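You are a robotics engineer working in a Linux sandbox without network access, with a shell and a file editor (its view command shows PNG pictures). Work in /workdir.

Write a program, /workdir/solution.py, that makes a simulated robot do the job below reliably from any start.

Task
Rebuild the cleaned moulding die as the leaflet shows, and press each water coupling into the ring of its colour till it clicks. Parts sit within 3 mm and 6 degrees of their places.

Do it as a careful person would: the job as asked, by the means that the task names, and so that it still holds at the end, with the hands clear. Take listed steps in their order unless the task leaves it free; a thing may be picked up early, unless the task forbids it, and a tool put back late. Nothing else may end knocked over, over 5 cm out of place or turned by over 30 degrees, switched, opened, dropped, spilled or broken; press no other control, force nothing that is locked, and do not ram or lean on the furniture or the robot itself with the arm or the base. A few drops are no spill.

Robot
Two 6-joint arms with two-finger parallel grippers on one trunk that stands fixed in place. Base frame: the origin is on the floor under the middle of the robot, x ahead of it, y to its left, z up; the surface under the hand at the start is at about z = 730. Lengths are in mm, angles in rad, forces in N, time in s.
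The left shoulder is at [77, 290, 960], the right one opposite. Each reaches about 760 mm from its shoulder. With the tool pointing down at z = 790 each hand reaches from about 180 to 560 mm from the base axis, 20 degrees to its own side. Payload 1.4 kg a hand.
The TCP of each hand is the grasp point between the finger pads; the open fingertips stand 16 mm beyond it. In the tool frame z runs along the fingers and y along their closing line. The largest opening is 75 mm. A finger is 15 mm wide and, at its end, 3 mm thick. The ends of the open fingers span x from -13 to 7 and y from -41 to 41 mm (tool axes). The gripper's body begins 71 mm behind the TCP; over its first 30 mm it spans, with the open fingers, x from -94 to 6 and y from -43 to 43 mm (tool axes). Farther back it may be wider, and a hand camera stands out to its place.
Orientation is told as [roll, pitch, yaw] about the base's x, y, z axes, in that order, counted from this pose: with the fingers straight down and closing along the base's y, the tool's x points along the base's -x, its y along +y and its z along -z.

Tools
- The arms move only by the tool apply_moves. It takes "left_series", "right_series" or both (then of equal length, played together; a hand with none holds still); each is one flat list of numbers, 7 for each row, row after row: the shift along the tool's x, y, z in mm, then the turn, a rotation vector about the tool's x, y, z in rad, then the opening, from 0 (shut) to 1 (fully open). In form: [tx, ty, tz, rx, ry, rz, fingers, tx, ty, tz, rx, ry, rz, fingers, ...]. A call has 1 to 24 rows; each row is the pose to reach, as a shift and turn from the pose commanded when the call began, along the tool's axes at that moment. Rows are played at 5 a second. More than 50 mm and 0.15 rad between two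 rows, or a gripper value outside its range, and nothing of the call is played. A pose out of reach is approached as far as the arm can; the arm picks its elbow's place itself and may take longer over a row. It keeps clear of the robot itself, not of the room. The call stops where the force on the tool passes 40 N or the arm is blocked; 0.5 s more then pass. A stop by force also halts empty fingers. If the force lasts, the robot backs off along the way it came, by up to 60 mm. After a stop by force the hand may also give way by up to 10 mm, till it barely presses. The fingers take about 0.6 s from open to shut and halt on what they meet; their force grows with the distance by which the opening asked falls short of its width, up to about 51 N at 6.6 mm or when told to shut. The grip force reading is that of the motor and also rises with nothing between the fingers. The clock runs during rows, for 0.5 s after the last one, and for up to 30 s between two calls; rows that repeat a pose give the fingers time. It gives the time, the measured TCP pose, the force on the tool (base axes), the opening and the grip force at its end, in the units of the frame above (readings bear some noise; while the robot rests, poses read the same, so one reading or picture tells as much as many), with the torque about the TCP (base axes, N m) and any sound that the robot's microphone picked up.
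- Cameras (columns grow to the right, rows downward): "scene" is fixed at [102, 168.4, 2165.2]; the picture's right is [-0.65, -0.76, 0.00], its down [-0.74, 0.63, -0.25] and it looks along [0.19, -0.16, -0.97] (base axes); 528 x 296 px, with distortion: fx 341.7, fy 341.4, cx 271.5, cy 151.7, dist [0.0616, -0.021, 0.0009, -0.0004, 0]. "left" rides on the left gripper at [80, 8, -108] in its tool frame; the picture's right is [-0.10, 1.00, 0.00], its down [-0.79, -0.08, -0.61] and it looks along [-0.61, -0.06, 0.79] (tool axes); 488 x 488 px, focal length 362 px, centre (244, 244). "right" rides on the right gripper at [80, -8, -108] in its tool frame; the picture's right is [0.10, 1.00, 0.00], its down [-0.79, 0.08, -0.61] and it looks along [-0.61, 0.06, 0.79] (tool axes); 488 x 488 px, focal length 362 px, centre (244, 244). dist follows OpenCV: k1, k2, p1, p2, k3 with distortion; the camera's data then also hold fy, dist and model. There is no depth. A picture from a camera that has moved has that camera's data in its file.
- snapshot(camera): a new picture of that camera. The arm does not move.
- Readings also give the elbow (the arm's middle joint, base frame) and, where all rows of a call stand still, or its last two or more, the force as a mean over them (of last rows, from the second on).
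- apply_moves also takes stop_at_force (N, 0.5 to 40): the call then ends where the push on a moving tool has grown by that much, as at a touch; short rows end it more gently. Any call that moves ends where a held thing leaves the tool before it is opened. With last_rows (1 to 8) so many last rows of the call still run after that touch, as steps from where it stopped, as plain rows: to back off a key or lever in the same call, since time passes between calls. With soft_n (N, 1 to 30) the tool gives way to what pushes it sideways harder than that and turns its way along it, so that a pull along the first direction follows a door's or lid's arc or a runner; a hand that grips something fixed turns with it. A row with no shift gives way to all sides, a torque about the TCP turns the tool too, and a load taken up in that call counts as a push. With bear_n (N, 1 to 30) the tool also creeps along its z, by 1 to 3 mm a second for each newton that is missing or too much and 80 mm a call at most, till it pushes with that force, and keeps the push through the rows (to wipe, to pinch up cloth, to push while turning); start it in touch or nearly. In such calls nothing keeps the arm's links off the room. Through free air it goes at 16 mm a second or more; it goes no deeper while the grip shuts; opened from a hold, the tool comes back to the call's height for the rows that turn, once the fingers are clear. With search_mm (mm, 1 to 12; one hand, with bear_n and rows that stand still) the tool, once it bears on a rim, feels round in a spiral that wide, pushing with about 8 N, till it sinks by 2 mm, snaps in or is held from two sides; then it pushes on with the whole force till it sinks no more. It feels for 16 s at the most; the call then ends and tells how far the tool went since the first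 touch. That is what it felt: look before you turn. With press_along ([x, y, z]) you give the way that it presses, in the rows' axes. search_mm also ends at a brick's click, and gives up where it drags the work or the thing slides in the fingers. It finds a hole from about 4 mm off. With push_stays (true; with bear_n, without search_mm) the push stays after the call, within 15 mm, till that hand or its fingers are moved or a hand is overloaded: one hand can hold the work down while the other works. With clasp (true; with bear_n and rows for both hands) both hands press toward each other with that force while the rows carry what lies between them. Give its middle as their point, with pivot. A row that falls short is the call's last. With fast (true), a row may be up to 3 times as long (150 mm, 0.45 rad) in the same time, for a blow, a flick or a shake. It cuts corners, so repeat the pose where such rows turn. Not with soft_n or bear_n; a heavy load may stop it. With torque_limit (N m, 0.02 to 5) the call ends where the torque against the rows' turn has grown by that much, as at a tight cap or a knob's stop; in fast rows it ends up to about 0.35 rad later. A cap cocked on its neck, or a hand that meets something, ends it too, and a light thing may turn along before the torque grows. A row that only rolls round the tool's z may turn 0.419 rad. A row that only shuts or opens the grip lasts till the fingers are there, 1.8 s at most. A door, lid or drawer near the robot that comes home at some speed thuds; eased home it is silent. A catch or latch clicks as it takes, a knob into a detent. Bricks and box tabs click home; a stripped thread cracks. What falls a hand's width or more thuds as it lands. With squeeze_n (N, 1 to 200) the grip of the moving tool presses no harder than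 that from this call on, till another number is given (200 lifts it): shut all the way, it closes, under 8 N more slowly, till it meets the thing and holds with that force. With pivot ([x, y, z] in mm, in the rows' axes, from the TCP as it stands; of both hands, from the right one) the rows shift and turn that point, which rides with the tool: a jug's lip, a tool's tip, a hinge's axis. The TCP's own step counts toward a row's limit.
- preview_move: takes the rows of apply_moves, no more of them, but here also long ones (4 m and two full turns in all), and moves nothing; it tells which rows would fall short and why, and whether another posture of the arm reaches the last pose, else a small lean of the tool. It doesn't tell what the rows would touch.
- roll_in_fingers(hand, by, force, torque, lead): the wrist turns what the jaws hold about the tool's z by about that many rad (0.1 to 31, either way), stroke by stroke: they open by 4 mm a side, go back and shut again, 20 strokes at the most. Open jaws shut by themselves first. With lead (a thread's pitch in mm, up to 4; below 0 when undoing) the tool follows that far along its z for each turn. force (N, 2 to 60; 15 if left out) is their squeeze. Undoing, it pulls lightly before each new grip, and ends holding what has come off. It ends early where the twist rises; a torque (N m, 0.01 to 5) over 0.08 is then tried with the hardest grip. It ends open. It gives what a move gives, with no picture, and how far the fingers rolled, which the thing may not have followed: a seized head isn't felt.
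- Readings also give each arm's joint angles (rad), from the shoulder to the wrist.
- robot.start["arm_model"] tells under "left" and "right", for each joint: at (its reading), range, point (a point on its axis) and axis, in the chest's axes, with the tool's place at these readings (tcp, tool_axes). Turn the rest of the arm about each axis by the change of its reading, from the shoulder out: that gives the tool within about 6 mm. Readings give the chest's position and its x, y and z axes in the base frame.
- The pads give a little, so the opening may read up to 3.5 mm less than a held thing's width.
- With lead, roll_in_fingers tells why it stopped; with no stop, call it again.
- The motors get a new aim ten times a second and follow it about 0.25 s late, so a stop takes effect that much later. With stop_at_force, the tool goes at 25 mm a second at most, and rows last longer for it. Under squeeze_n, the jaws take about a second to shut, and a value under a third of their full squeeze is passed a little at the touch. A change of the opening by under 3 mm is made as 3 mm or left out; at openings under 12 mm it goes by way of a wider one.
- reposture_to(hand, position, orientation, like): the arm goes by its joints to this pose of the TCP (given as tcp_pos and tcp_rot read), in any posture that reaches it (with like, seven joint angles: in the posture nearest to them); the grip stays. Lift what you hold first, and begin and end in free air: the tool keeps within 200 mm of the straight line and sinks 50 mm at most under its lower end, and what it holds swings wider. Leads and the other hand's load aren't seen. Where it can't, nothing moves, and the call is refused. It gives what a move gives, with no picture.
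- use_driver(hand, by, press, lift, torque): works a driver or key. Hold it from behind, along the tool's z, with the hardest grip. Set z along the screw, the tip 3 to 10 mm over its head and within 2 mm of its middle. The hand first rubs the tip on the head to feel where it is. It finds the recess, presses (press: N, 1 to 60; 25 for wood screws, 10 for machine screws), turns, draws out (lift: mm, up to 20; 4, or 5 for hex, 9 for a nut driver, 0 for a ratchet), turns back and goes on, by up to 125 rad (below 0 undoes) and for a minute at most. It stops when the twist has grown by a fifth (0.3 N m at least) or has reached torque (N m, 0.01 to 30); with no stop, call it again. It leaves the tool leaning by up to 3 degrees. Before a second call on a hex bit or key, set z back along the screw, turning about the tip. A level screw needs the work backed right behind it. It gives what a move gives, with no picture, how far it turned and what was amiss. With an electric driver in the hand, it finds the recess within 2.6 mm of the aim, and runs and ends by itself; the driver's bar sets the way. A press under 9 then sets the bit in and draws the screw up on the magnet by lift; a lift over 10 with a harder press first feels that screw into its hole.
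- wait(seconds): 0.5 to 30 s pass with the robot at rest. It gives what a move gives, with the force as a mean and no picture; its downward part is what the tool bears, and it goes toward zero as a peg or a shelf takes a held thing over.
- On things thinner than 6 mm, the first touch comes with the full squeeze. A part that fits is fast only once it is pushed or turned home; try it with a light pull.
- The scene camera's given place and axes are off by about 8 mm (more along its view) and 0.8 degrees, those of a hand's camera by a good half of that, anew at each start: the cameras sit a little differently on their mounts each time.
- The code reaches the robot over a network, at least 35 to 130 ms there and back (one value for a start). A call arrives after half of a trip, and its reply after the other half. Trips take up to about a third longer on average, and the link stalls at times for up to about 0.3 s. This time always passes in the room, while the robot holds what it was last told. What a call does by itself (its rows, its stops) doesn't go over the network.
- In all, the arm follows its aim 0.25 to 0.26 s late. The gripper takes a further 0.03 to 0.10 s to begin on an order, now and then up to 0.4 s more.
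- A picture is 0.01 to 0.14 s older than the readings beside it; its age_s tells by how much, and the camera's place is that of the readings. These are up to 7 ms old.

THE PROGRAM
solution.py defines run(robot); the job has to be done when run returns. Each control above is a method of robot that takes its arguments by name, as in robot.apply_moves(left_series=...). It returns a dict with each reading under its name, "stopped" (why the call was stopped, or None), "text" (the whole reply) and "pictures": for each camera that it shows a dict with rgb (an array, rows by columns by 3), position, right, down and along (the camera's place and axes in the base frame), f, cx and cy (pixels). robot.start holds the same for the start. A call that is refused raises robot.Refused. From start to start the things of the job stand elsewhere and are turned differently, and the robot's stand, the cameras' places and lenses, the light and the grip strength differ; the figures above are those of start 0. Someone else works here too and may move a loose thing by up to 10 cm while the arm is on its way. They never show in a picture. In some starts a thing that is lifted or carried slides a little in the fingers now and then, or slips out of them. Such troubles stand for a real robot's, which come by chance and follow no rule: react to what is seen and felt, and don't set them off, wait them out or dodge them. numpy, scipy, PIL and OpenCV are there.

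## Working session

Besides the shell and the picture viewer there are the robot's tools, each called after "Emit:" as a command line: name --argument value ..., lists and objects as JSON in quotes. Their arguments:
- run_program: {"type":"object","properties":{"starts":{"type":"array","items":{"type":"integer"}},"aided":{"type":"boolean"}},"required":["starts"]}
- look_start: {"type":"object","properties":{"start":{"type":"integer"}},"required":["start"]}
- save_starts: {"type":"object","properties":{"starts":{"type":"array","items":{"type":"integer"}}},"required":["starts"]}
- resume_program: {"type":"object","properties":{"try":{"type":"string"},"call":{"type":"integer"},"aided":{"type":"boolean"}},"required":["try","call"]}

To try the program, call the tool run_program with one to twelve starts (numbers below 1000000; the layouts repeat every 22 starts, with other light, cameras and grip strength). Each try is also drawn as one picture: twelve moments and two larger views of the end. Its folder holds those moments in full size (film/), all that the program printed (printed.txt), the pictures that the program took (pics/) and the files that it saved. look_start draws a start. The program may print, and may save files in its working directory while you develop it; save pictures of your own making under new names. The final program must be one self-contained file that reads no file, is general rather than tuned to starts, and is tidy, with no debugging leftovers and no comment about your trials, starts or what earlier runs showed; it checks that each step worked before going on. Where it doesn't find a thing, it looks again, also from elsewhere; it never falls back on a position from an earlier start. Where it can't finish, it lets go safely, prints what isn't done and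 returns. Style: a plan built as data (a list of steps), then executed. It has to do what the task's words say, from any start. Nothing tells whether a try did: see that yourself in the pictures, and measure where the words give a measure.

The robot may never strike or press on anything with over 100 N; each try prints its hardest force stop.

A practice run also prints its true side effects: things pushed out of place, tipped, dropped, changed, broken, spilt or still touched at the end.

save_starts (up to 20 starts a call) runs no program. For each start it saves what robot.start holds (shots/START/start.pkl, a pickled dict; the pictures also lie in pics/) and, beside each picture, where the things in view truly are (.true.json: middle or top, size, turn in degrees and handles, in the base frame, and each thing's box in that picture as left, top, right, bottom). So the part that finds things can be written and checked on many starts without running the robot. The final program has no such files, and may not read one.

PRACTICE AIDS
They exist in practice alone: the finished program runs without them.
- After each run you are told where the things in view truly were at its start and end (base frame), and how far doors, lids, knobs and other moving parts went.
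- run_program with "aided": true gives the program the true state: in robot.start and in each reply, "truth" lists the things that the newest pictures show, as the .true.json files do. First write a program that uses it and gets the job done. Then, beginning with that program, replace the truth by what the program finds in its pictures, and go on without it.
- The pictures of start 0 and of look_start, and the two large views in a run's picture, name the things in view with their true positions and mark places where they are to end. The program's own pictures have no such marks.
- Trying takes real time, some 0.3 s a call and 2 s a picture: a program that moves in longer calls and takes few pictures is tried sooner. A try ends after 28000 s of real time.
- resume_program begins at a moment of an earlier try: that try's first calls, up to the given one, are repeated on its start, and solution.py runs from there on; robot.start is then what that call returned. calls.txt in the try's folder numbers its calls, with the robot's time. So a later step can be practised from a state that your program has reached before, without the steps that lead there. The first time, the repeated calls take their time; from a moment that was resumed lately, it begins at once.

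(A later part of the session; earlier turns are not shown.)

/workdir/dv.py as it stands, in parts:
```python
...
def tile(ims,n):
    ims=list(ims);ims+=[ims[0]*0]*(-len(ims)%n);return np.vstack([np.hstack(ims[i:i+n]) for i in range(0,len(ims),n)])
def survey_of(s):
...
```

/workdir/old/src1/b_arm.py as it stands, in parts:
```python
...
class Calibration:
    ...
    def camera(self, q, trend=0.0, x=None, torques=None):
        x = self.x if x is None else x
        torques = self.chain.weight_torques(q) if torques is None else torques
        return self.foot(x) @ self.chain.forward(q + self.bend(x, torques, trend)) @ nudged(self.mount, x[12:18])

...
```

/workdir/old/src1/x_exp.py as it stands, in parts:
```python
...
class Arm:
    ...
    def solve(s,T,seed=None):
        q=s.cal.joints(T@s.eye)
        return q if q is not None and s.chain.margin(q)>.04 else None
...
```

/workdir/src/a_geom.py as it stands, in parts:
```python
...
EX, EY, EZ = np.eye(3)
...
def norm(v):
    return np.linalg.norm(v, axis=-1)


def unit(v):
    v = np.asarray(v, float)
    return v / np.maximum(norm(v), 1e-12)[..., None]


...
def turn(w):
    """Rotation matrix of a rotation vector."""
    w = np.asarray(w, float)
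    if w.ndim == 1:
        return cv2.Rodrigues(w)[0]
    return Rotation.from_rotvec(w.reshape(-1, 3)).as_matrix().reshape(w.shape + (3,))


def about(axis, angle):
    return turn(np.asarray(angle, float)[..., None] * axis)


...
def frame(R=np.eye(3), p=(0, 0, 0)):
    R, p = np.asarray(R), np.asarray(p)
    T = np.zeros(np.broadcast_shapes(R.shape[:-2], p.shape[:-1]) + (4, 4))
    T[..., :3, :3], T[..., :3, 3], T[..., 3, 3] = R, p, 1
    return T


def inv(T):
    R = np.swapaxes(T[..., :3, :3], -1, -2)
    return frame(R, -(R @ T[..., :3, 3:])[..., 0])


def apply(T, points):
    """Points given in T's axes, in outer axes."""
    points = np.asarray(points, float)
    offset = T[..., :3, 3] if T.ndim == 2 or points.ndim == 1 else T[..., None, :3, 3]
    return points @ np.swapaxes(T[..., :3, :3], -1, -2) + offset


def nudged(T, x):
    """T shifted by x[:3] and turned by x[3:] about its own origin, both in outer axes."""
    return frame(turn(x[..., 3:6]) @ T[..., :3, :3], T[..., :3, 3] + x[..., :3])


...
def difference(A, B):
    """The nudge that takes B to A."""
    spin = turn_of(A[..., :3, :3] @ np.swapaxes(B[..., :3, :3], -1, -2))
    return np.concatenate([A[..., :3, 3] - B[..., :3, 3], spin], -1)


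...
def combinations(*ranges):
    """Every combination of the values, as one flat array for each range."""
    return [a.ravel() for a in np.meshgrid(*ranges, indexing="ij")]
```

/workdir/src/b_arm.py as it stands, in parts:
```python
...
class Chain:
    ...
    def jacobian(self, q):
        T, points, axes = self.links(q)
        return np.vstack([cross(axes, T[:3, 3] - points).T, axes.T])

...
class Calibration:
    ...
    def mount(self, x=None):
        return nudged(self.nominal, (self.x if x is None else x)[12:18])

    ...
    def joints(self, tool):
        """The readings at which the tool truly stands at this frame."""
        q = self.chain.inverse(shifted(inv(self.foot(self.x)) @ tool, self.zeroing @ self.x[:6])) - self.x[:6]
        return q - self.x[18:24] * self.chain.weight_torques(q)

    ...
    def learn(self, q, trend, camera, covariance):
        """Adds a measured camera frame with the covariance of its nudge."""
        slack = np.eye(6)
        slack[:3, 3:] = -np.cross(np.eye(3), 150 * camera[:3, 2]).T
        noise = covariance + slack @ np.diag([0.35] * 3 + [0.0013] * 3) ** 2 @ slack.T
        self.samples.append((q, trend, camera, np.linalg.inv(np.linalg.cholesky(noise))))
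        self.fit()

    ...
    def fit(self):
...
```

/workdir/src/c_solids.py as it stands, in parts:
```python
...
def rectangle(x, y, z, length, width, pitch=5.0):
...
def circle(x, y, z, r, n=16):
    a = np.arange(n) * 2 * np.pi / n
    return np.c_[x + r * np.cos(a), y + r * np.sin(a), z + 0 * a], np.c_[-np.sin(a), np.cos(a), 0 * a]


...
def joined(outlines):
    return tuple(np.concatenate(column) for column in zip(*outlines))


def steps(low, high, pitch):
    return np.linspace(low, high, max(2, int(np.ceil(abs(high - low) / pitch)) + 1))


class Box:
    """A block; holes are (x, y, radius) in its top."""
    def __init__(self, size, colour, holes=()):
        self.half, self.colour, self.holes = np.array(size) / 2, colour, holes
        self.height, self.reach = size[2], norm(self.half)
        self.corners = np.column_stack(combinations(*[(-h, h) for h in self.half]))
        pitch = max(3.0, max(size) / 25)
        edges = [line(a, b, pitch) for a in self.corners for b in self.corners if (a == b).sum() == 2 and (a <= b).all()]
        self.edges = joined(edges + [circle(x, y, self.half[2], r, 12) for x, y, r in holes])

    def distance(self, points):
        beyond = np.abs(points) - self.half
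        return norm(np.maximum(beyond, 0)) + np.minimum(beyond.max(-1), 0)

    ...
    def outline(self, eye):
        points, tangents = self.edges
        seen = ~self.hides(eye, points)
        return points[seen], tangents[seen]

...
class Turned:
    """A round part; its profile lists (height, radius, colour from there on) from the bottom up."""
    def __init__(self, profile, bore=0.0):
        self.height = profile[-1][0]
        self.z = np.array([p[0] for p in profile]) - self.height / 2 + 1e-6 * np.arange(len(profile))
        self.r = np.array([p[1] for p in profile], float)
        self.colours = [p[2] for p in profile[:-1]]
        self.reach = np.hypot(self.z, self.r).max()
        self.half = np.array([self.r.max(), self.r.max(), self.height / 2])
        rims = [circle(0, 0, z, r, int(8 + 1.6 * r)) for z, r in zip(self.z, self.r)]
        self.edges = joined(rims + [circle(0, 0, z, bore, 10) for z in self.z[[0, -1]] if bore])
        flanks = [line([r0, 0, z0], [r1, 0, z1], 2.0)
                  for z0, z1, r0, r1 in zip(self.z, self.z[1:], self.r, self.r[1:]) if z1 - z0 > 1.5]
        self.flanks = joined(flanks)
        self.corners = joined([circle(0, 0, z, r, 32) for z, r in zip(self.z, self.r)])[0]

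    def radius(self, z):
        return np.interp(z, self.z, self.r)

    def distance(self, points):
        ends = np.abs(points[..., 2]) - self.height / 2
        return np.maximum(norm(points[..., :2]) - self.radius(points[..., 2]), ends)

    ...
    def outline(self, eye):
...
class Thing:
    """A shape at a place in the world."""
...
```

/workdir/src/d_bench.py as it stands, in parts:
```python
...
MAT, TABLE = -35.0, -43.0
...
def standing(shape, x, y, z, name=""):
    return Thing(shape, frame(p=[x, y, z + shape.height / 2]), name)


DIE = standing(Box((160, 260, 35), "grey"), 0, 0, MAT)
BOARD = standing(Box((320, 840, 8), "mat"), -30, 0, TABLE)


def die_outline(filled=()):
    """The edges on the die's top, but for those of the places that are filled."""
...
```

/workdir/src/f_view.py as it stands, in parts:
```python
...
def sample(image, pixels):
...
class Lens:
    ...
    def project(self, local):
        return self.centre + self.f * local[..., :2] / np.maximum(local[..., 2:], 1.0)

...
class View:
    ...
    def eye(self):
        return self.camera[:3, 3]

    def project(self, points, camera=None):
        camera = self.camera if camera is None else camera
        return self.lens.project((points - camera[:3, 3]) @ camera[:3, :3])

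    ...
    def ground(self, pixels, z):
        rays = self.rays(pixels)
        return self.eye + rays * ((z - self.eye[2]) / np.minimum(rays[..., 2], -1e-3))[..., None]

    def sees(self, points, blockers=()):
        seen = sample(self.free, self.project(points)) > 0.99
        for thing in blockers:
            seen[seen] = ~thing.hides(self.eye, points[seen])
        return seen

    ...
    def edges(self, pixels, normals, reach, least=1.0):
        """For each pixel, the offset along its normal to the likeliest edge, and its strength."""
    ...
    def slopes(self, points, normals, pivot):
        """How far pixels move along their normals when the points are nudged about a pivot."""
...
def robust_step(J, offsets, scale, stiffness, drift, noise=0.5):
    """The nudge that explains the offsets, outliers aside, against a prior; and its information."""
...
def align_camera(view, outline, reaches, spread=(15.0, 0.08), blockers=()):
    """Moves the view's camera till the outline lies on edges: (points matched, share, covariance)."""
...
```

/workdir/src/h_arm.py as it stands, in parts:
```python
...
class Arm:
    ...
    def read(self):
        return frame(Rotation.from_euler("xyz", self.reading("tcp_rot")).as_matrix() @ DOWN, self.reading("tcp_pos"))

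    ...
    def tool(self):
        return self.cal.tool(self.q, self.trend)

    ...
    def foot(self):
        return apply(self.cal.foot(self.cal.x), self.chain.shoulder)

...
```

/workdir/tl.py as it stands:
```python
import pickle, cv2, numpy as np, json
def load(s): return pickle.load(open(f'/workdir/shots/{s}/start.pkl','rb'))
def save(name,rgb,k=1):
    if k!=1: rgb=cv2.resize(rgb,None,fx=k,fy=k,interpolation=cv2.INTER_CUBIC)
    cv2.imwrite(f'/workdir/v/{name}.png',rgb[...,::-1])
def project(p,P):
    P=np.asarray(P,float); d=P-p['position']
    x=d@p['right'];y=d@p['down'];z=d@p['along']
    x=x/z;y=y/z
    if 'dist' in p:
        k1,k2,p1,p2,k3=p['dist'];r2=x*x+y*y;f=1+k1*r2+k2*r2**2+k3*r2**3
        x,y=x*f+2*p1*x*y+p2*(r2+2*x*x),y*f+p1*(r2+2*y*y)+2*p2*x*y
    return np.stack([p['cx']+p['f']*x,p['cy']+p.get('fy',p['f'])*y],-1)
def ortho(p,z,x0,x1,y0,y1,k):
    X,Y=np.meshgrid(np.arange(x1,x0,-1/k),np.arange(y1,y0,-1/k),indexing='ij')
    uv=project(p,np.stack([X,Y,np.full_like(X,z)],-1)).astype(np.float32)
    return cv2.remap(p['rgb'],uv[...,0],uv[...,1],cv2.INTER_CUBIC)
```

View /workdir/v/m.png

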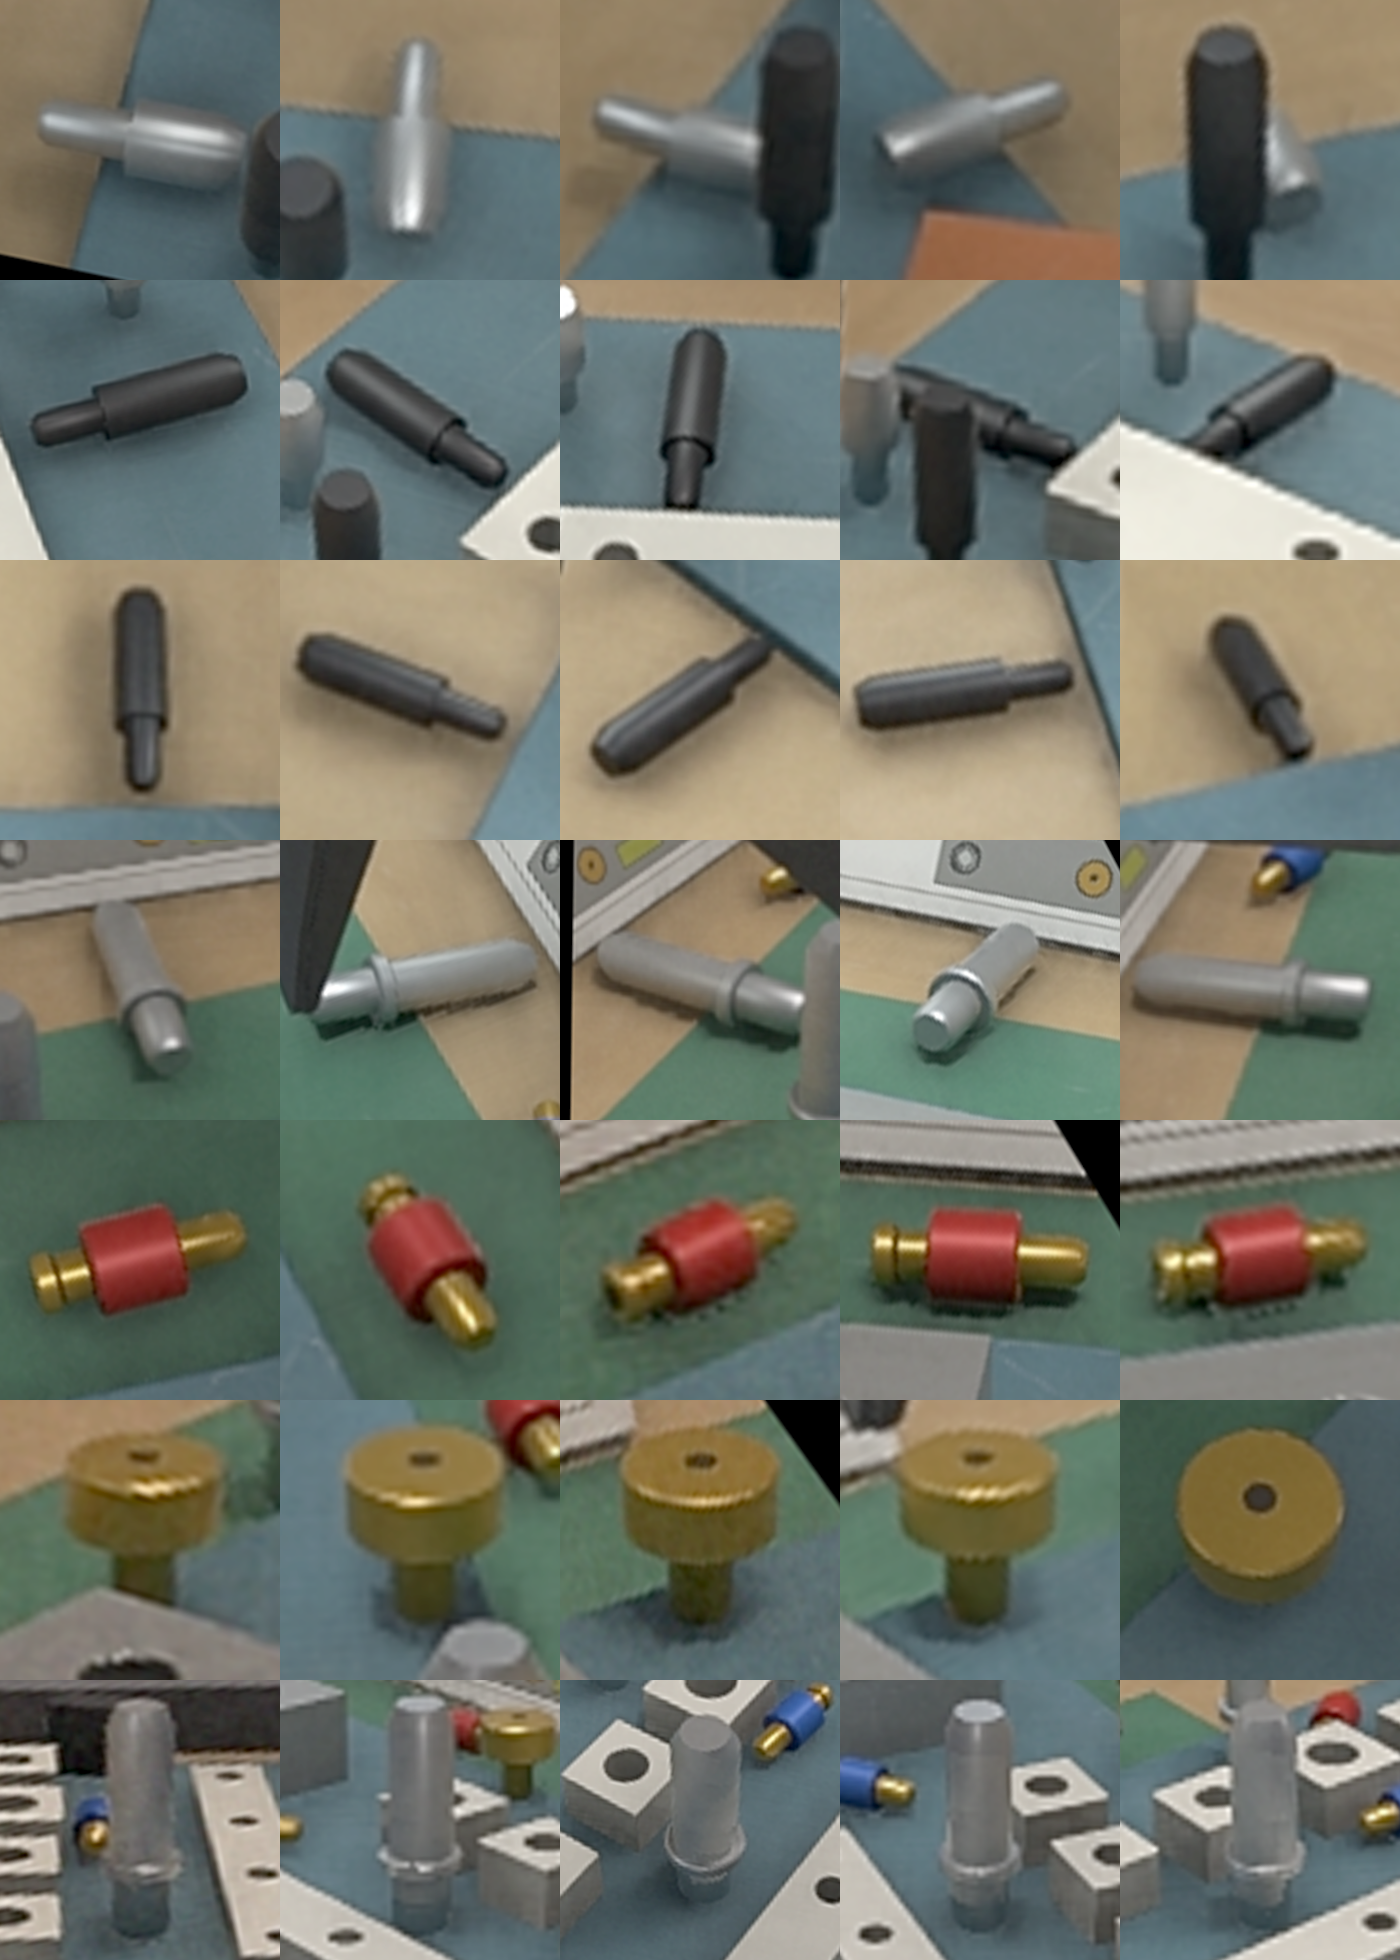

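```bash
cd /workdir; python3 - <<'E'
s=open('src/d_bench.py').read()
s=s.replace('''BOARD = standing(Box((320, 840, 8), "mat"), -30, 0, TABLE)
''','''BOARD = standing(Box((319, 840, 8), "mat"), -30, 0, TABLE)
RACKS = [standing(Box((86, 146, 16), "white", [(x, y, 3.7) for x in (-30, 30) for y in (-60, 0, 60)]), 20, 290, MAT),
         standing(Box((27, 177, 13), "white", [(0, y, 4.4) for y in (-75, -25, 25, 75)]), -20, -285, MAT),
         standing(Box((30, 30, 19), "white", [(0, 0, 5.9)]), -105, -215, MAT)]
RACKS += [standing(Box((2 * r + 18, 2 * r + 18, 21), "white", [(0, 0, r - 0.1)]), 60, y, MAT)
          for y, r in ((-210, 7), (-260, 7), (-310, 9), (-360, 7))]
''')
s+='''

def top_edges(thing):
    x, y, z = thing.middle + thing.shape.half[2] * EZ
    rim = rectangle(x, y, z, *2 * thing.shape.half[:2], 6 + thing.shape.reach / 60)
    return joined([rim] + [circle(x + dx, y + dy, z, r, 12) for dx, dy, r in thing.shape.holes])


def landmarks(filled=()):
    return joined([die_outline(filled)] + [top_edges(thing) for thing in RACKS + [BOARD]])
'''
open('src/d_bench.py','w').write(s)
E
cat > recal.py <<'E'
exec(open('dv.py').read())
out=landmarks()
for s in map(int,sys.argv[1:]):
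    S,V=survey_of(s);rep=[]
    for side,c in S['cals'].items():
        W=[v for v in V if v.side==side];m=c.mount()
        for v in W:
            T=v.camera@inv(m);q=c.joints(T)
            for i in range(3): q=q+np.linalg.solve(c.chain.jacobian(q),np.kron(np.eye(2),c.foot(c.x)[:3,:3].T)@difference(T,c.tool(q)))
            v.q=q
        c.mounts=[(m,np.diag([3]*3+[500]*3))]
        for it,(re,sp) in enumerate((((7,5,3,2,2),(4,.012)),((3,2,2),(3,.01)))):
            c.samples=[];fit=c.fit;c.fit=lambda:0
            for v in W:
                v.camera=c.tool(v.q)@c.mount();n,sh,cov=align_camera(v,out,re,sp,[DIE]+RACKS)
                if n>60 and sh>.55: c.learn(v.q,np.zeros(6),v.camera,cov)
            del c.fit;c.fit()
        for v in W:
            c0=v.camera=c.tool(v.q)@c.mount();n,sh,cov=align_camera(v,out,(3,2,2),(.6,.002),[DIE]+RACKS)
            g=v.ground([244,150],MAT);rep.append((n,sh,norm(apply(v.camera@inv(c0),g)-g),1e3*norm(difference(v.camera,c0)[3:])))
    print(s,np.percentile(rep,[10,50,90,100],axis=0).T.round(1).tolist(),flush=True)
    pickle.dump(([v.camera for v in V],{k:c.x for k,c in S['cals'].items()}),open(f'cache/cam{s}.pkl','wb'))
E
mkdir -p cache; (ulimit -v 2500000; export OMP_NUM_THREADS=1; timeout 550 python3 recal.py 0 1 2 3 4 5 6 7 8 9 & timeout 550 python3 recal.py 10 11 12 13 14 15 16 17 18 19; wait)
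cat >> dv.py <<'E'
def survey(s):
    S,V=survey_of(s);C,X=pickle.load(open(f'/workdir/cache/cam{s}.pkl','rb'))
    for v,c in zip(V,C): v.camera=c
    for k in X: S['cals'][k].x=X[k]
    S['truth']=[t for t in S['truth'] if any(k in t['name'] for k in ('insert','pin','pillar','lock b','sprue','coupling'))]
    return S,V
E
```

```text
10 [[224.5, 397.5, 549.0, 688.0], [0.7, 0.9, 1.0, 1.0], [0.2, 0.5, 1.0, 1.3], [0.7, 1.7, 2.6, 3.5]]
0 [[200.4, 477.0, 661.8, 717.0], [0.8, 0.9, 1.0, 1.0], [0.3, 1.0, 2.2, 3.5], [1.1, 2.3, 5.4, 9.0]]
11 [[185.8, 380.0, 525.8, 618.0], [0.7, 0.8, 0.9, 0.9], [0.3, 0.6, 1.0, 1.6], [0.8, 1.6, 3.0, 3.3]]
1 [[178.0, 336.0, 540.2, 698.0], [0.6, 0.8, 0.9, 1.0], [0.2, 0.6, 0.9, 1.5], [0.7, 1.6, 3.0, 3.7]]
12 [[180.8, 418.0, 606.4, 662.0], [0.8, 0.9, 0.9, 1.0], [0.3, 0.6, 1.0, 1.8], [1.2, 1.7, 3.2, 4.0]]
2 [[187.0, 439.0, 551.5, 657.0], [0.8, 0.9, 0.9, 1.0], [0.3, 0.6, 1.0, 1.3], [0.8, 1.7, 2.5, 3.4]]
13 [[192.4, 397.0, 563.3, 690.0], [0.7, 0.8, 0.9, 0.9], [0.3, 0.6, 1.2, 1.6], [1.0, 1.8, 2.9, 3.8]]
3 [[143.4, 350.0, 478.6, 571.0], [0.6, 0.8, 0.9, 1.0], [0.4, 0.7, 1.1, 1.9], [0.8, 2.0, 3.3, 4.2]]
14 [[189.7, 427.0, 619.1, 716.0], [0.8, 0.9, 1.0, 1.0], [0.3, 0.7, 1.2, 1.6], [1.3, 1.7, 2.5, 3.9]]
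4 [[193.8, 433.0, 599.0, 664.0], [0.8, 0.9, 0.9, 1.0], [0.4, 0.6, 1.1, 1.5], [0.7, 1.9, 3.0, 4.1]]
15 [[197.6, 436.5, 584.3, 674.0], [0.8, 0.9, 0.9, 1.0], [0.4, 0.7, 1.1, 1.3], [0.8, 1.7, 2.8, 3.9]]
5 [[145.6, 423.0, 574.5, 688.0], [0.8, 0.9, 0.9, 1.0], [0.3, 0.6, 1.0, 1.2], [1.0, 1.9, 3.1, 5.1]]
16 [[154.5, 418.0, 579.0, 644.0], [0.8, 0.8, 0.9, 1.0], [0.3, 0.5, 1.2, 1.7], [1.0, 1.6, 2.7, 3.5]]
6 [[169.0, 376.0, 584.4, 715.0], [0.6, 0.8, 0.9, 1.0], [0.3, 0.5, 1.0, 2.0], [0.9, 1.8, 3.1, 5.2]]
17 [[163.4, 405.0, 527.4, 696.0], [0.7, 0.8, 0.9, 1.0], [0.3, 0.6, 1.0, 1.5], [0.7, 1.5, 2.8, 4.0]]
7 [[226.2, 426.0, 551.7, 766.0], [0.8, 0.9, 1.0, 1.0], [0.2, 0.6, 1.0, 1.4], [1.1, 1.7, 2.8, 3.7]]
18 [[236.4, 448.5, 651.5, 708.0], [0.9, 0.9, 0.9, 1.0], [0.3, 0.5, 1.0, 1.6], [0.7, 1.4, 2.4, 4.4]]
8 [[181.5, 357.5, 573.3, 643.0], [0.8, 0.9, 0.9, 1.0], [0.2, 0.6, 1.1, 1.8], [1.1, 1.8, 2.9, 5.4]]
19 [[165.2, 478.0, 612.4, 760.0], [0.9, 0.9, 1.0, 1.0], [0.3, 0.6, 0.9, 1.3], [0.7, 1.6, 2.8, 3.1]]
9 [[243.1, 491.5, 679.9, 738.0], [0.9, 0.9, 1.0, 1.0], [0.3, 0.6, 1.1, 1.8], [0.9, 1.7, 2.7, 3.5]]
```

```bash
cd /workdir; cat > src/d_parts.py <<'E'


def pin(length, colour):
    return Turned([(0, 2.3, colour), (2, 3.5, colour), (15, 3.5, colour), (15, 6, colour), (length - 4, 6, colour),
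                   (length, 4.5, colour)])


def pillar(r):
    return Turned([(0, r - 1.5, "grey"), (2, r, "grey"), (20, r, "grey"), (20, r + 3.5, "grey"), (24, r + 3.5, "grey"),
                   (24, r + 1, "grey"), (66, r + 1, "grey"), (72, r - 1, "grey")])


def coupling(colour):
    return Turned([(0, 3, "brass"), (1.5, 4.2, "brass"), (12, 4.2, colour), (12, 8.5, colour), (28, 8.5, "brass"),
                   (28, 4.5, "brass"), (34, 4.5, "brass"), (34, 5.5, "brass"), (37, 5.5, "brass"), (38, 4.5, "brass")], 2.5)


def insert(colour):
    return Box((44, 44, 30), colour, [(-12, 0, 4.3), (12, 0, 4.3)])


SHAPES = {"copper insert": insert("copper"), "steel insert": insert("grey"), "brass insert": insert("brass"),
          "short core pin": pin(33, "grey"), "tall core pin": pin(47, "black"),
          "lock block": Box((32, 18, 30), "black"),
          "sprue bush": Turned([(0, 4.5, "brass"), (1.5, 5.7, "brass"), (18, 5.7, "brass"), (18, 14, "brass"),
                                (30, 14, "brass"), (31, 13, "brass")], 3.0),
          "blue water coupling": coupling("blue"), "red water coupling": coupling("red"),
          "thick guide pillar": pillar(9), "guide pillar": pillar(7)}
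E
cat > src/g_fit.py <<'E'


# ------------------------------------------------------------- finding parts

def best_views(views, thing, blockers, count):
    """The views that show most of a thing, and most sharply."""
    points = apply(thing.pose, thing.shape.core[0][::5])
    worth = np.array([view.sees(points).mean() / norm(view.eye - thing.middle) for view in views])
    order = [i for i in np.argsort(-worth)[:2 * count] if worth[i] > 0]
    for i in order:
        worth[i] = views[i].sees(points, in_the_way(views[i], thing, blockers)).mean() / norm(views[i].eye - thing.middle)
    return [views[i] for i in sorted(order, key=lambda i: -worth[i])[:count] if worth[i] > 0]


def in_the_way(view, thing, blockers):
    """The blockers that come near the line of sight to a thing."""
    line_of_sight = thing.middle + steps(0, 1, 0.03)[:, None] ** 2 * (view.eye - thing.middle)
    return [b for b in blockers if b is not thing and b.distance(line_of_sight).min() < thing.shape.reach + 8]


def fit_thing(thing, views, blockers, reaches, spread):
    """Moves a thing till its outline lies on edges in the views: (points matched, share, covariance)."""
    first, stiffness = thing.pose, np.diag(np.asarray(spread, float) ** -2)
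    hiding = [in_the_way(view, thing, blockers) for view in views]
    for reach in reaches:
        rows = []
        for view, others in zip(views, hiding):
            points, tangents = thing.outline(view.eye)
            seen = view.sees(points, others)
            if seen.sum() > 5:
                pixels, normals = view.normals(points[seen], tangents[seen])
                rows.append((view.slopes(points[seen], normals, thing.middle), *view.edges(pixels, normals, reach, 1.5)))
        if not rows:
            return 0, 0.0, None
        J, offsets, strength = joined(rows)
        found = strength > 0
        x, information = robust_step(J[found], offsets[found], reach / 2.5, stiffness, difference(thing.pose, first), 1.0)
        thing.pose = nudged(thing.pose, x)
    matched = found & (np.abs(offsets - J @ x) < 0.7)
    return int(matched.sum()), float(matched.mean()), np.linalg.inv(information)
E
python3 - <<'E'
s=open('/workdir/src/c_solids.py').read()
s=s.replace('''        self.edges = joined(edges + [circle(x, y, self.half[2], r, 12) for x, y, r in holes])
''','''        self.edges = joined(edges + [circle(x, y, self.half[2], r, 12) for x, y, r in holes])
        points = np.column_stack(combinations(*[np.linspace(2.5 - h, h - 2.5, n) for h, n in zip(self.half, (4, 4, 3))]))
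        self.core = points, [colour] * len(points)
''')
s=s.replace('''        self.corners = joined([circle(0, 0, z, r, 32) for z, r in zip(self.z, self.r)])[0]
''','''        self.corners = joined([circle(0, 0, z, r, 32) for z, r in zip(self.z, self.r)])[0]
        levels = np.linspace(2 - self.half[2], self.half[2] - 2, 12)
        points = joined([circle(0, 0, z, 0.8 * self.radius(z) - 1.8, 4) for z in levels])[0]
        self.core = points, [self.colours[i - 1] for i in np.searchsorted(self.z, points[:, 2])]
''')
open('/workdir/src/c_solids.py','w').write(s)
E
cat >> dv.py <<'E'
def true_pose(t,flip=0):
    return t['p']
E
cat > prof.py <<'E'
exec(open('dv.py').read())
from collections import defaultdict
acc=defaultdict(lambda:[np.zeros((2,2)),np.zeros(2),0]);st=defaultdict(list);poses={}
for s in map(int,sys.argv[1:]):
    S,V=survey(s);things=[]
    for t in S['truth']:
        sh=SHAPES[t['name']];B=[DIE]+RACKS
        if t['tilt']==0: H=[turn(EZ*np.radians(t['yaw']+k)) for k in ((0,90) if isinstance(sh,Box) else (0,))]
        elif isinstance(sh,Turned) and t['tilt']>70: H=[turn(EZ*a)@turn(EY*np.pi/2) for a in np.arange(12)*np.pi/6]
        else: continue
        best=None
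        for R in H:
            th=Thing(sh,frame(R,t['p']),t['name']);W=best_views(V,th,B,8)
            n,share,cov=fit_thing(th,W,B,(5,4,3,2) if t['tilt'] else (3,2,2),[1]*3+[.3]*3 if t['tilt'] else [1,1,.5,.01,.01,.05])
            if best is None or share>best[0]: best=share,th,n
        th=best[1];th.t=t;things.append(th);st[t['name'],t['tilt']>0].append([best[0],best[2],*(th.middle-t['p'])])
    poses[s]=[(t.name,t.pose) for t in things]
    for th in things:
        if not isinstance(th.shape,Turned): continue
        B=[DIE]+RACKS+things
        for v in best_views(V,th,B,8):
            P,T=th.outline(v.eye);ok=v.sees(P,in_the_way(v,th,B))
            if ok.sum()<6: continue
            P,T=P[ok],T[ok];px,n=v.normals(P,T);o,stg=v.edges(px,n,2,2.);J=v.slopes(P,n,th.middle)[:,:3]@th.pose[:3,:3];L=apply(inv(th.pose),P);Tl=T@th.pose[:3,:3]
            J=np.c_[(J[:,:2]*unit(L[:,:2])).sum(1),J[:,2]];z=L[:,2]+th.shape.height/2;r=norm(L[:,:2])
            for j,oo,zz,rr,tz,g in zip(J,o,z,r,Tl[:,2],stg):
                if g==0: continue
                k=(th.name.replace('blue ','').replace('red ',''),)+((round(zz,1),'rim',round(rr,1)) if abs(tz)<.01 else (round(zz/4)*4.,'flank',0))
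                w=1/(1+(oo/1.)**2)**2;a=acc[k];a[0]+=w*np.outer(j,j);a[1]+=w*j*oo;a[2]+=1
for k,v in sorted(st.items()): print(k,len(v),np.mean(v,0).round(2),np.min(v,0)[0].round(2),np.std(v,0)[2:].round(2))
last=None
for k,a in sorted(acc.items()):
    if k[0]!=last: print('\n',k[0]);last=k[0]
    if a[2]<30: continue
    if k[2]=='rim': print(f' rim z{k[1]} r{k[3]}:',np.linalg.solve(a[0]+np.eye(2),a[1]).round(2),end=';')
    else: print(f' fl{k[1]:.0f}: {a[1][0]/a[0][0,0]:.2f}',end=';')
E
(ulimit -v 2500000; export OMP_NUM_THREADS=1; time timeout 550 python3 prof.py 3 6 8 9 14 15 17 )
```

```text
('blue water coupling', True) 10 [  0.59 575.2   -0.2   -0.16  -0.07] 0.48 [0.35 0.31 0.34]
('brass insert', False) 7 [  0.67 689.71   0.08  -0.26   0.04] 0.56 [0.18 0.19 0.31]
('copper insert', False) 7 [  0.64 679.57   0.25  -0.24   0.  ] 0.52 [0.32 0.16 0.23]
('guide pillar', False) 17 [  0.63 714.71   0.11   0.     0.04] 0.5 [0.12 0.15 0.25]
('guide pillar', True) 4 [  0.59 711.5   -0.09  -0.18  -0.89] 0.42 [0.6  0.39 0.41]
('lock block', False) 12 [  0.51 309.92  -0.06   0.06  -0.59] 0.44 [0.36 0.46 0.33]
('red water coupling', False) 2 [  0.48 409.     0.13  -0.19   1.12] 0.44 [0.1  0.18 0.11]
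('red water coupling', True) 9 [  0.59 576.89  -0.03  -0.06  -0.1 ] 0.45 [0.51 0.34 0.32]
('short core pin', False) 19 [  0.74 437.37   0.05   0.02   0.59] 0.53 [0.27 0.14 0.24]
('short core pin', True) 2 [  0.54 370.5    0.19  -0.18  -0.33] 0.45 [0.25 0.41 0.14]
('sprue bush', False) 6 [  0.7  554.5    0.15   0.07   1.08] 0.64 [0.15 0.05 0.22]
('steel insert', False) 5 [  0.68 652.     0.15   0.1    0.19] 0.61 [0.34 0.18 0.21]
('tall core pin', False) 18 [  0.68 470.89   0.3    0.06   0.46] 0.49 [0.26 0.13 0.25]
('tall core pin', True) 3 [  0.7  574.     0.3    0.12   0.17] 0.65 [0.24 0.18 0.35]
('thick guide pillar', False) 7 [  0.61 752.43   0.13   0.07   0.05] 0.54 [0.25 0.19 0.43]

 guide pillar
 fl0: -0.03; rim z0.0 r5.5: [-0.14 -0.1 ]; rim z2.0 r7.0: [-0.05 -0.12]; fl4: -0.13; fl8: -0.11; fl12: -0.09; fl16: -0.05; fl20: -0.16; rim z20.0 r7.0: [-0.13  0.08]; rim z20.0 r10.5: [-0.23  0.04]; fl24: -0.14; rim z24.0 r8.0: [-0.23  0.31]; rim z24.0 r10.5: [-0.01 -0.09]; fl28: -0.10; fl32: -0.07; fl36: -0.05; fl40: -0.04; fl44: -0.04; fl48: -0.03; fl52: -0.02; fl56: -0.02; fl60: -0.02; fl64: -0.04; rim z66.0 r8.0: [ 0.05 -0.19]; fl68: -0.14; fl72: -0.39; rim z72.0 r6.0: [-0.48 -0.01];
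 short core pin
 fl0: -0.01; rim z0.0 r2.3: [-0.    0.14]; rim z2.0 r3.5: [ 0.02 -0.2 ]; fl4: 0.09; fl8: 0.18; fl12: 0.26; rim z15.0 r3.5: [ 0.06 -0.1 ]; rim z15.0 r6.0: [-0.01  0.02]; fl16: -0.01; fl20: 0.02; fl24: 0.04; fl28: 0.04; rim z29.0 r6.0: [ 0.09 -0.17]; fl32: 0.06; rim z33.0 r4.5: [0.15 0.12];
 sprue bush
 fl0: -0.06; rim z0.0 r4.5: [-0.05 -0.05]; rim z1.5 r5.7: [-0.19 -0.27]; fl4: -0.17; fl8: -0.15; rim z18.0 r14.0: [-0.3   0.04]; fl20: -0.38; fl24: -0.24; fl28: -0.16; rim z30.0 r14.0: [-0.09 -0.08]; rim z31.0 r3.0: [-0.41 -0.07]; rim z31.0 r13.0: [ 0.36 -0.21];
 tall core pin
 fl0: -0.32; rim z-0.0 r2.3: [-0.19  0.25]; rim z2.0 r3.5: [-0.21  0.02]; fl4: -0.18; fl8: -0.10; fl12: 0.05; rim z15.0 r3.5: [-0.11 -0.23]; rim z15.0 r6.0: [-0.25  0.13]; fl16: -0.37; fl20: -0.36; fl24: -0.35; fl28: -0.32; fl32: -0.32; fl36: -0.31; fl40: -0.29; rim z43.0 r6.0: [-0.14 -0.34]; fl44: -0.31; rim z47.0 r4.5: [-0.12 -0.14]; fl48: -0.22;
 thick guide pillar
 fl0: -0.08; rim z0.0 r7.5: [0.2  0.39]; rim z2.0 r9.0: [-0.27 -0.53]; fl4: -0.18; fl8: -0.20; fl12: -0.21; fl16: -0.18; fl20: -0.17; rim z20.0 r12.5: [-0.22  0.21]; fl24: -0.15; rim z24.0 r10.0: [-0.17  0.41]; rim z24.0 r12.5: [-0.04 -0.24]; fl28: -0.12; fl32: -0.12; fl36: -0.03; fl40: -0.04; fl44: -0.04; fl48: -0.02; fl52: -0.03; fl56: -0.01; fl60: 0.00; fl64: -0.01; rim z66.0 r10.0: [ 0.05 -0.14]; fl68: -0.14; fl72: -0.41; rim z72.0 r8.0: [-0.46 -0.  ];
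 water coupling
 fl0: -0.14; rim z0.0 r2.5: [ 0.   -0.01]; rim z0.0 r3.0: [-0.17 -0.03]; rim z1.5 r4.2: [-0.05 -0.06]; fl4: 0.00; fl8: 0.05; fl12: -0.18; rim z12.0 r4.2: [ 0.23 -0.02]; rim z12.0 r8.5: [-0.41  0.  ]; fl16: -0.26; fl20: -0.22; fl24: -0.26; fl28: -0.21; rim z28.0 r4.5: [-0.02 -0.02]; rim z28.0 r8.5: [-0.35 -0.19]; fl32: -0.08; rim z34.0 r4.5: [-0.09  0.21]; rim z34.0 r5.5: [-0.04  0.22]; fl36: -0.17; rim z37.0 r5.5: [-0.15  0.11]; rim z38.0 r2.5: [ 0.06 -0.18]; rim z38.0 r4.5: [-0.1 -0.1];
real	0m20.028s
user	0m19.481s
sys	0m0.425s
```

```bash
cd /workdir; python3 - <<'E'
s=open('src/d_parts.py').read()
s=s.replace('''[(0, r - 1.5, "grey"), (2, r, "grey"), (20, r, "grey"), (20, r + 3.5, "grey"), (24, r + 3.5, "grey"),
                   (24, r + 1, "grey"), (66, r + 1, "grey"), (72, r - 1, "grey")]''','''[(0, r - 1.5, "grey"), (1.6, r - 0.15, "grey"), (20, r - 0.15, "grey"), (20, r + 3.4, "grey"),
                   (24, r + 3.4, "grey"), (24, r + 1, "grey"), (66, r + 1, "grey"), (72, r - 1.5, "grey")]''')
s=s.replace('(2, 3.5, colour), (15, 3.5, colour)','(1.8, 3.6, colour), (15, 3.6, colour)').replace('(31, 13, "brass")], 3.0)','(31, 13.3, "brass")], 2.6)').replace("(1.5, 5.7, \"brass\"), (18, 5.7,","(1.3, 5.6, \"brass\"), (18, 5.6,").replace('(12, 8.5, colour), (28, 8.5,','(12, 8.4, colour), (28, 8.4,')
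open('src/d_parts.py','w').write(s)
E
cat > truthfit.py <<'E'
exec(open('dv.py').read())
for s in map(int,sys.argv[1:]):
    S,V=survey(s);things=[]
    for t in S['truth']:
        sh=SHAPES[t['name']];B=[DIE]+RACKS;ti=np.radians(t['tilt'])
        if t['tilt']==0: H=[turn(EZ*np.radians(t['yaw']+k)) for k in ((0,90) if isinstance(sh,Box) else (0,))]
        elif isinstance(sh,Turned): H=[turn(EZ*a)@turn(EY*ti) for a in np.arange(12)*np.pi/6]
        else: H=[turn(about(EZ,a)@EY*ti)@turn(EZ*np.radians(t['yaw']+k)) for a in np.arange(8)*np.pi/4 for k in (0,90)]
        best=None
        for R in H:
            th=Thing(sh,frame(R,t['p']),t['name']);W=best_views(V,th,B,8)
            n,share,cov=fit_thing(th,W,B,(5,4,3,2) if t['tilt'] else (3,2,2),[1]*3+[.3]*3 if t['tilt'] else [1,1,.5,.01,.01,.05])
            if best is None or share>best[0]: best=share,th,n
        things.append((t['name'],best[1].pose))
    pickle.dump(things,open(f'cache/true{s}.pkl','wb'))
E
cat >> dv.py <<'E'
def truth(s): return [Thing(SHAPES[n],p,n) for n,p in pickle.load(open(f'/workdir/cache/true{s}.pkl','rb'))]
E
(ulimit -v 2500000; export OMP_NUM_THREADS=1; timeout 550 python3 truthfit.py 0 1 2 3 4 5 6 7 8 9 & timeout 550 python3 truthfit.py 10 11 12 13 14 15 16 17 18 19; wait)
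cat > t2.py <<'E'
exec(open('dv.py').read())
x,y=combinations(np.arange(-180,125,6.),np.arange(-410,410,6.));M=np.c_[x,y,0*x+MAT]
for s in range(20):
    S,V=survey(s);o=[]
    for side in ('left','right'):
        C=[]
        for v in V:
            if v.side!=side: continue
            ok=v.sees(M,[DIE]+RACKS)
            if ok.sum()>200: c=np.log(np.median(sample(v.smooth,v.project(M[ok])),0));C.append([c[1],c[0]-c[1],c[2]-c[1]])
        o+=[np.median(C,0).round(2),np.std(C,0).round(2)]
    print(s,*o)
E
(ulimit -v 2500000; timeout 550 python3 t2.py)
```

```text
0 [ 4.52 -0.28  0.04] [0.1  0.01 0.01] [ 4.58 -0.24  0.02] [0.07 0.02 0.  ]
1 [ 4.59 -0.32  0.08] [0.1  0.01 0.01] [ 4.35 -0.3   0.06] [0.08 0.01 0.01]
2 [ 4.55 -0.3   0.09] [0.1  0.02 0.01] [ 4.54 -0.39  0.15] [0.06 0.02 0.  ]
3 [ 4.44 -0.27  0.02] [0.1  0.02 0.01] [ 4.33 -0.28  0.02] [0.06 0.02 0.01]
4 [ 4.45 -0.31  0.09] [0.09 0.01 0.01] [ 4.51 -0.3   0.1 ] [0.07 0.01 0.  ]
5 [ 4.42 -0.33  0.08] [0.17 0.03 0.01] [ 4.27 -0.3   0.08] [0.07 0.02 0.01]
6 [ 4.54 -0.25  0.07] [0.1  0.02 0.01] [ 4.37 -0.29  0.09] [0.08 0.02 0.01]
7 [ 4.34 -0.29  0.05] [0.09 0.02 0.01] [ 4.45 -0.27  0.05] [0.07 0.02 0.01]
8 [ 4.37 -0.31  0.08] [0.13 0.02 0.01] [ 4.33 -0.24  0.03] [0.07 0.02 0.01]
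9 [ 4.45 -0.22  0.04] [0.09 0.02 0.01] [ 4.47 -0.28  0.08] [0.08 0.02 0.01]
10 [ 4.46 -0.28  0.04] [0.14 0.02 0.01] [ 4.47 -0.24  0.03] [0.08 0.01 0.01]
11 [ 4.62 -0.28  0.04] [0.07 0.02 0.02] [ 4.28 -0.3   0.05] [0.07 0.03 0.01]
12 [ 4.68 -0.29  0.08] [0.1  0.01 0.01] [ 4.59 -0.27  0.08] [0.06 0.02 0.  ]
13 [ 4.77 -0.3   0.09] [0.1  0.01 0.01] [ 4.62 -0.32  0.1 ] [0.1  0.02 0.  ]
14 [ 4.47 -0.28  0.07] [0.08 0.02 0.01] [ 4.66 -0.34  0.11] [0.08 0.01 0.  ]
15 [ 4.58 -0.25  0.05] [0.09 0.02 0.02] [ 4.48 -0.31  0.07] [0.08 0.02 0.01]
16 [ 4.73 -0.3   0.07] [0.07 0.01 0.01] [ 4.58 -0.27  0.06] [0.09 0.02 0.01]
17 [ 4.45 -0.39  0.12] [0.07 0.02 0.01] [ 4.4  -0.32  0.08] [0.06 0.02 0.01]
18 [ 4.7  -0.3   0.07] [0.13 0.02 0.01] [ 4.68 -0.19  0.01] [0.07 0.01 0.01]
19 [ 4.43 -0.25  0.03] [0.12 0.02 0.01] [ 4.49 -0.22  0.03] [0.12 0.02 0.01]
```

```bash
cd /workdir; cat > t2.py <<'E'
exec(open('dv.py').read())
from collections import defaultdict
x,y=combinations(np.arange(-180,125,6.),np.arange(-410,410,6.));M=np.c_[x,y,0*x+MAT]
x,y=combinations(np.arange(-200,140,6.),np.arange(430,520,6.));TT=np.c_[x,y,0*x+TABLE]
x,y=combinations(np.arange(135,145,3.),np.arange(-300,60,3.));GG=np.c_[x,y,0*x+TABLE]
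D=defaultdict(list)
for s in range(0,20):
    S,V=survey(s);T=truth(s);B=[DIE,BOARD]+RACKS+T
    if len(T)<20: continue
    for side in ('left','right'):
        W=[v for v in V if v.side==side]
        g=np.array([68,90,95.5])/np.median(np.vstack([sample(v.smooth,v.project(M[v.sees(M,[DIE]+RACKS)])) for v in W]),0)
        for v in W[::2]:
            for k,P in (('mat',M[::7]),('table',TT[::3]),('green',GG[::3])):
                ok=v.sees(P+.3*EZ,B);D[k].append(sample(v.smooth,v.project(P[ok]))*g)
            for t in T:
                P=apply(t.pose,t.shape.core[0]);ok=v.sees(P,in_the_way(v,t,B[:1]+B[2:]));c=sample(v.smooth,v.project(P))*g;cl=np.array(t.shape.core[1])
                for k in set(cl): D[k+(' '+t.name.split()[-1] if k in('grey','brass') else '')].append(c[ok&(cl==k)])
D={k:np.vstack(v) for k,v in D.items()};pickle.dump(D,open('cache/colours.pkl','wb'))
ims=[]
for k,c in sorted(D.items()):
    l=np.log(c+8);a=l[:,0]-l[:,1];b=l[:,2]-l[:,1];print(k,len(c),np.percentile(a,[2,10,50,90,98]).round(2),np.percentile(b,[2,10,50,90,98]).round(2),np.percentile(c.max(1),[2,10,50,90,98]).round(0))
    H=np.histogram2d(-b,a,300,[[-1.2,1.3],[-1.2,1.3]])[0];im=cv2.applyColorMap((255*(H/H.max())**.35).astype(np.uint8),cv2.COLORMAP_JET)[...,::-1].copy();im[::24,::2]=128;im[::2,::24]=128;im[144]=255;im[:,144]=255
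    cv2.putText(im,k,(5,20),0,.7,(255,255,255),2);ims.append(im)
save('m',tile(ims,5))
E
(ulimit -v 2500000; timeout 550 python3 t2.py)
```

```text
black 15065 [-0.36 -0.27 -0.04  0.09  0.17] [-0.3  -0.15 -0.    0.07  0.1 ] [ 8. 12. 22. 46. 68.]
blue 3403 [-0.68 -0.61 -0.39  0.1   0.2 ] [-0.65 -0.17  0.54  0.63  0.66] [ 31.  47.  93. 149. 175.]
brass bush 4605 [-0.13 -0.02  0.14  0.24  0.26] [-1.06 -0.93 -0.79 -0.58 -0.17] [ 24.  32.  65. 138. 194.]
brass coupling 8688 [-0.55 -0.3   0.18  0.87  1.23] [-0.96 -0.83 -0.53  0.51  0.63] [ 41.  65. 107. 155. 187.]
brass insert 2680 [-0.03  0.02  0.17  0.25  0.37] [-1.12 -0.9  -0.74 -0.44 -0.16] [ 43.  54. 104. 194. 235.]
copper 3541 [0.18 0.31 0.49 0.57 0.63] [-0.66 -0.57 -0.48 -0.27 -0.13] [ 44.  55. 107. 180. 236.]
green 9491 [-0.43 -0.41 -0.37 -0.24 -0.13] [-0.26 -0.24 -0.2  -0.1  -0.07] [ 56.  71.  89. 102. 109.]
grey insert 2329 [-0.21 -0.16 -0.03  0.03  0.14] [-0.25 -0.08 -0.01  0.03  0.05] [ 54.  66.  97. 189. 236.]
grey pillar 16215 [-0.35 -0.2  -0.03  0.02  0.06] [-0.22 -0.1  -0.03  0.01  0.05] [ 43.  53.  76. 105. 135.]
grey pin 10953 [-0.3  -0.23 -0.05  0.05  0.13] [-0.25 -0.12 -0.02  0.05  0.06] [ 45.  53.  75. 121. 190.]
mat 41472 [-0.32 -0.3  -0.27 -0.22 -0.08] [-0.02  0.04  0.06  0.07  0.08] [ 56.  73.  97. 119. 135.]
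red 3046 [0.19 0.33 1.02 1.24 1.32] [-0.81 -0.66 -0.15 -0.07 -0.04] [ 39.  54.  97. 157. 185.]
table 10224 [0.1  0.13 0.16 0.18 0.2 ] [-0.36 -0.34 -0.31 -0.26 -0.21] [ 98. 123. 151. 174. 183.]
```

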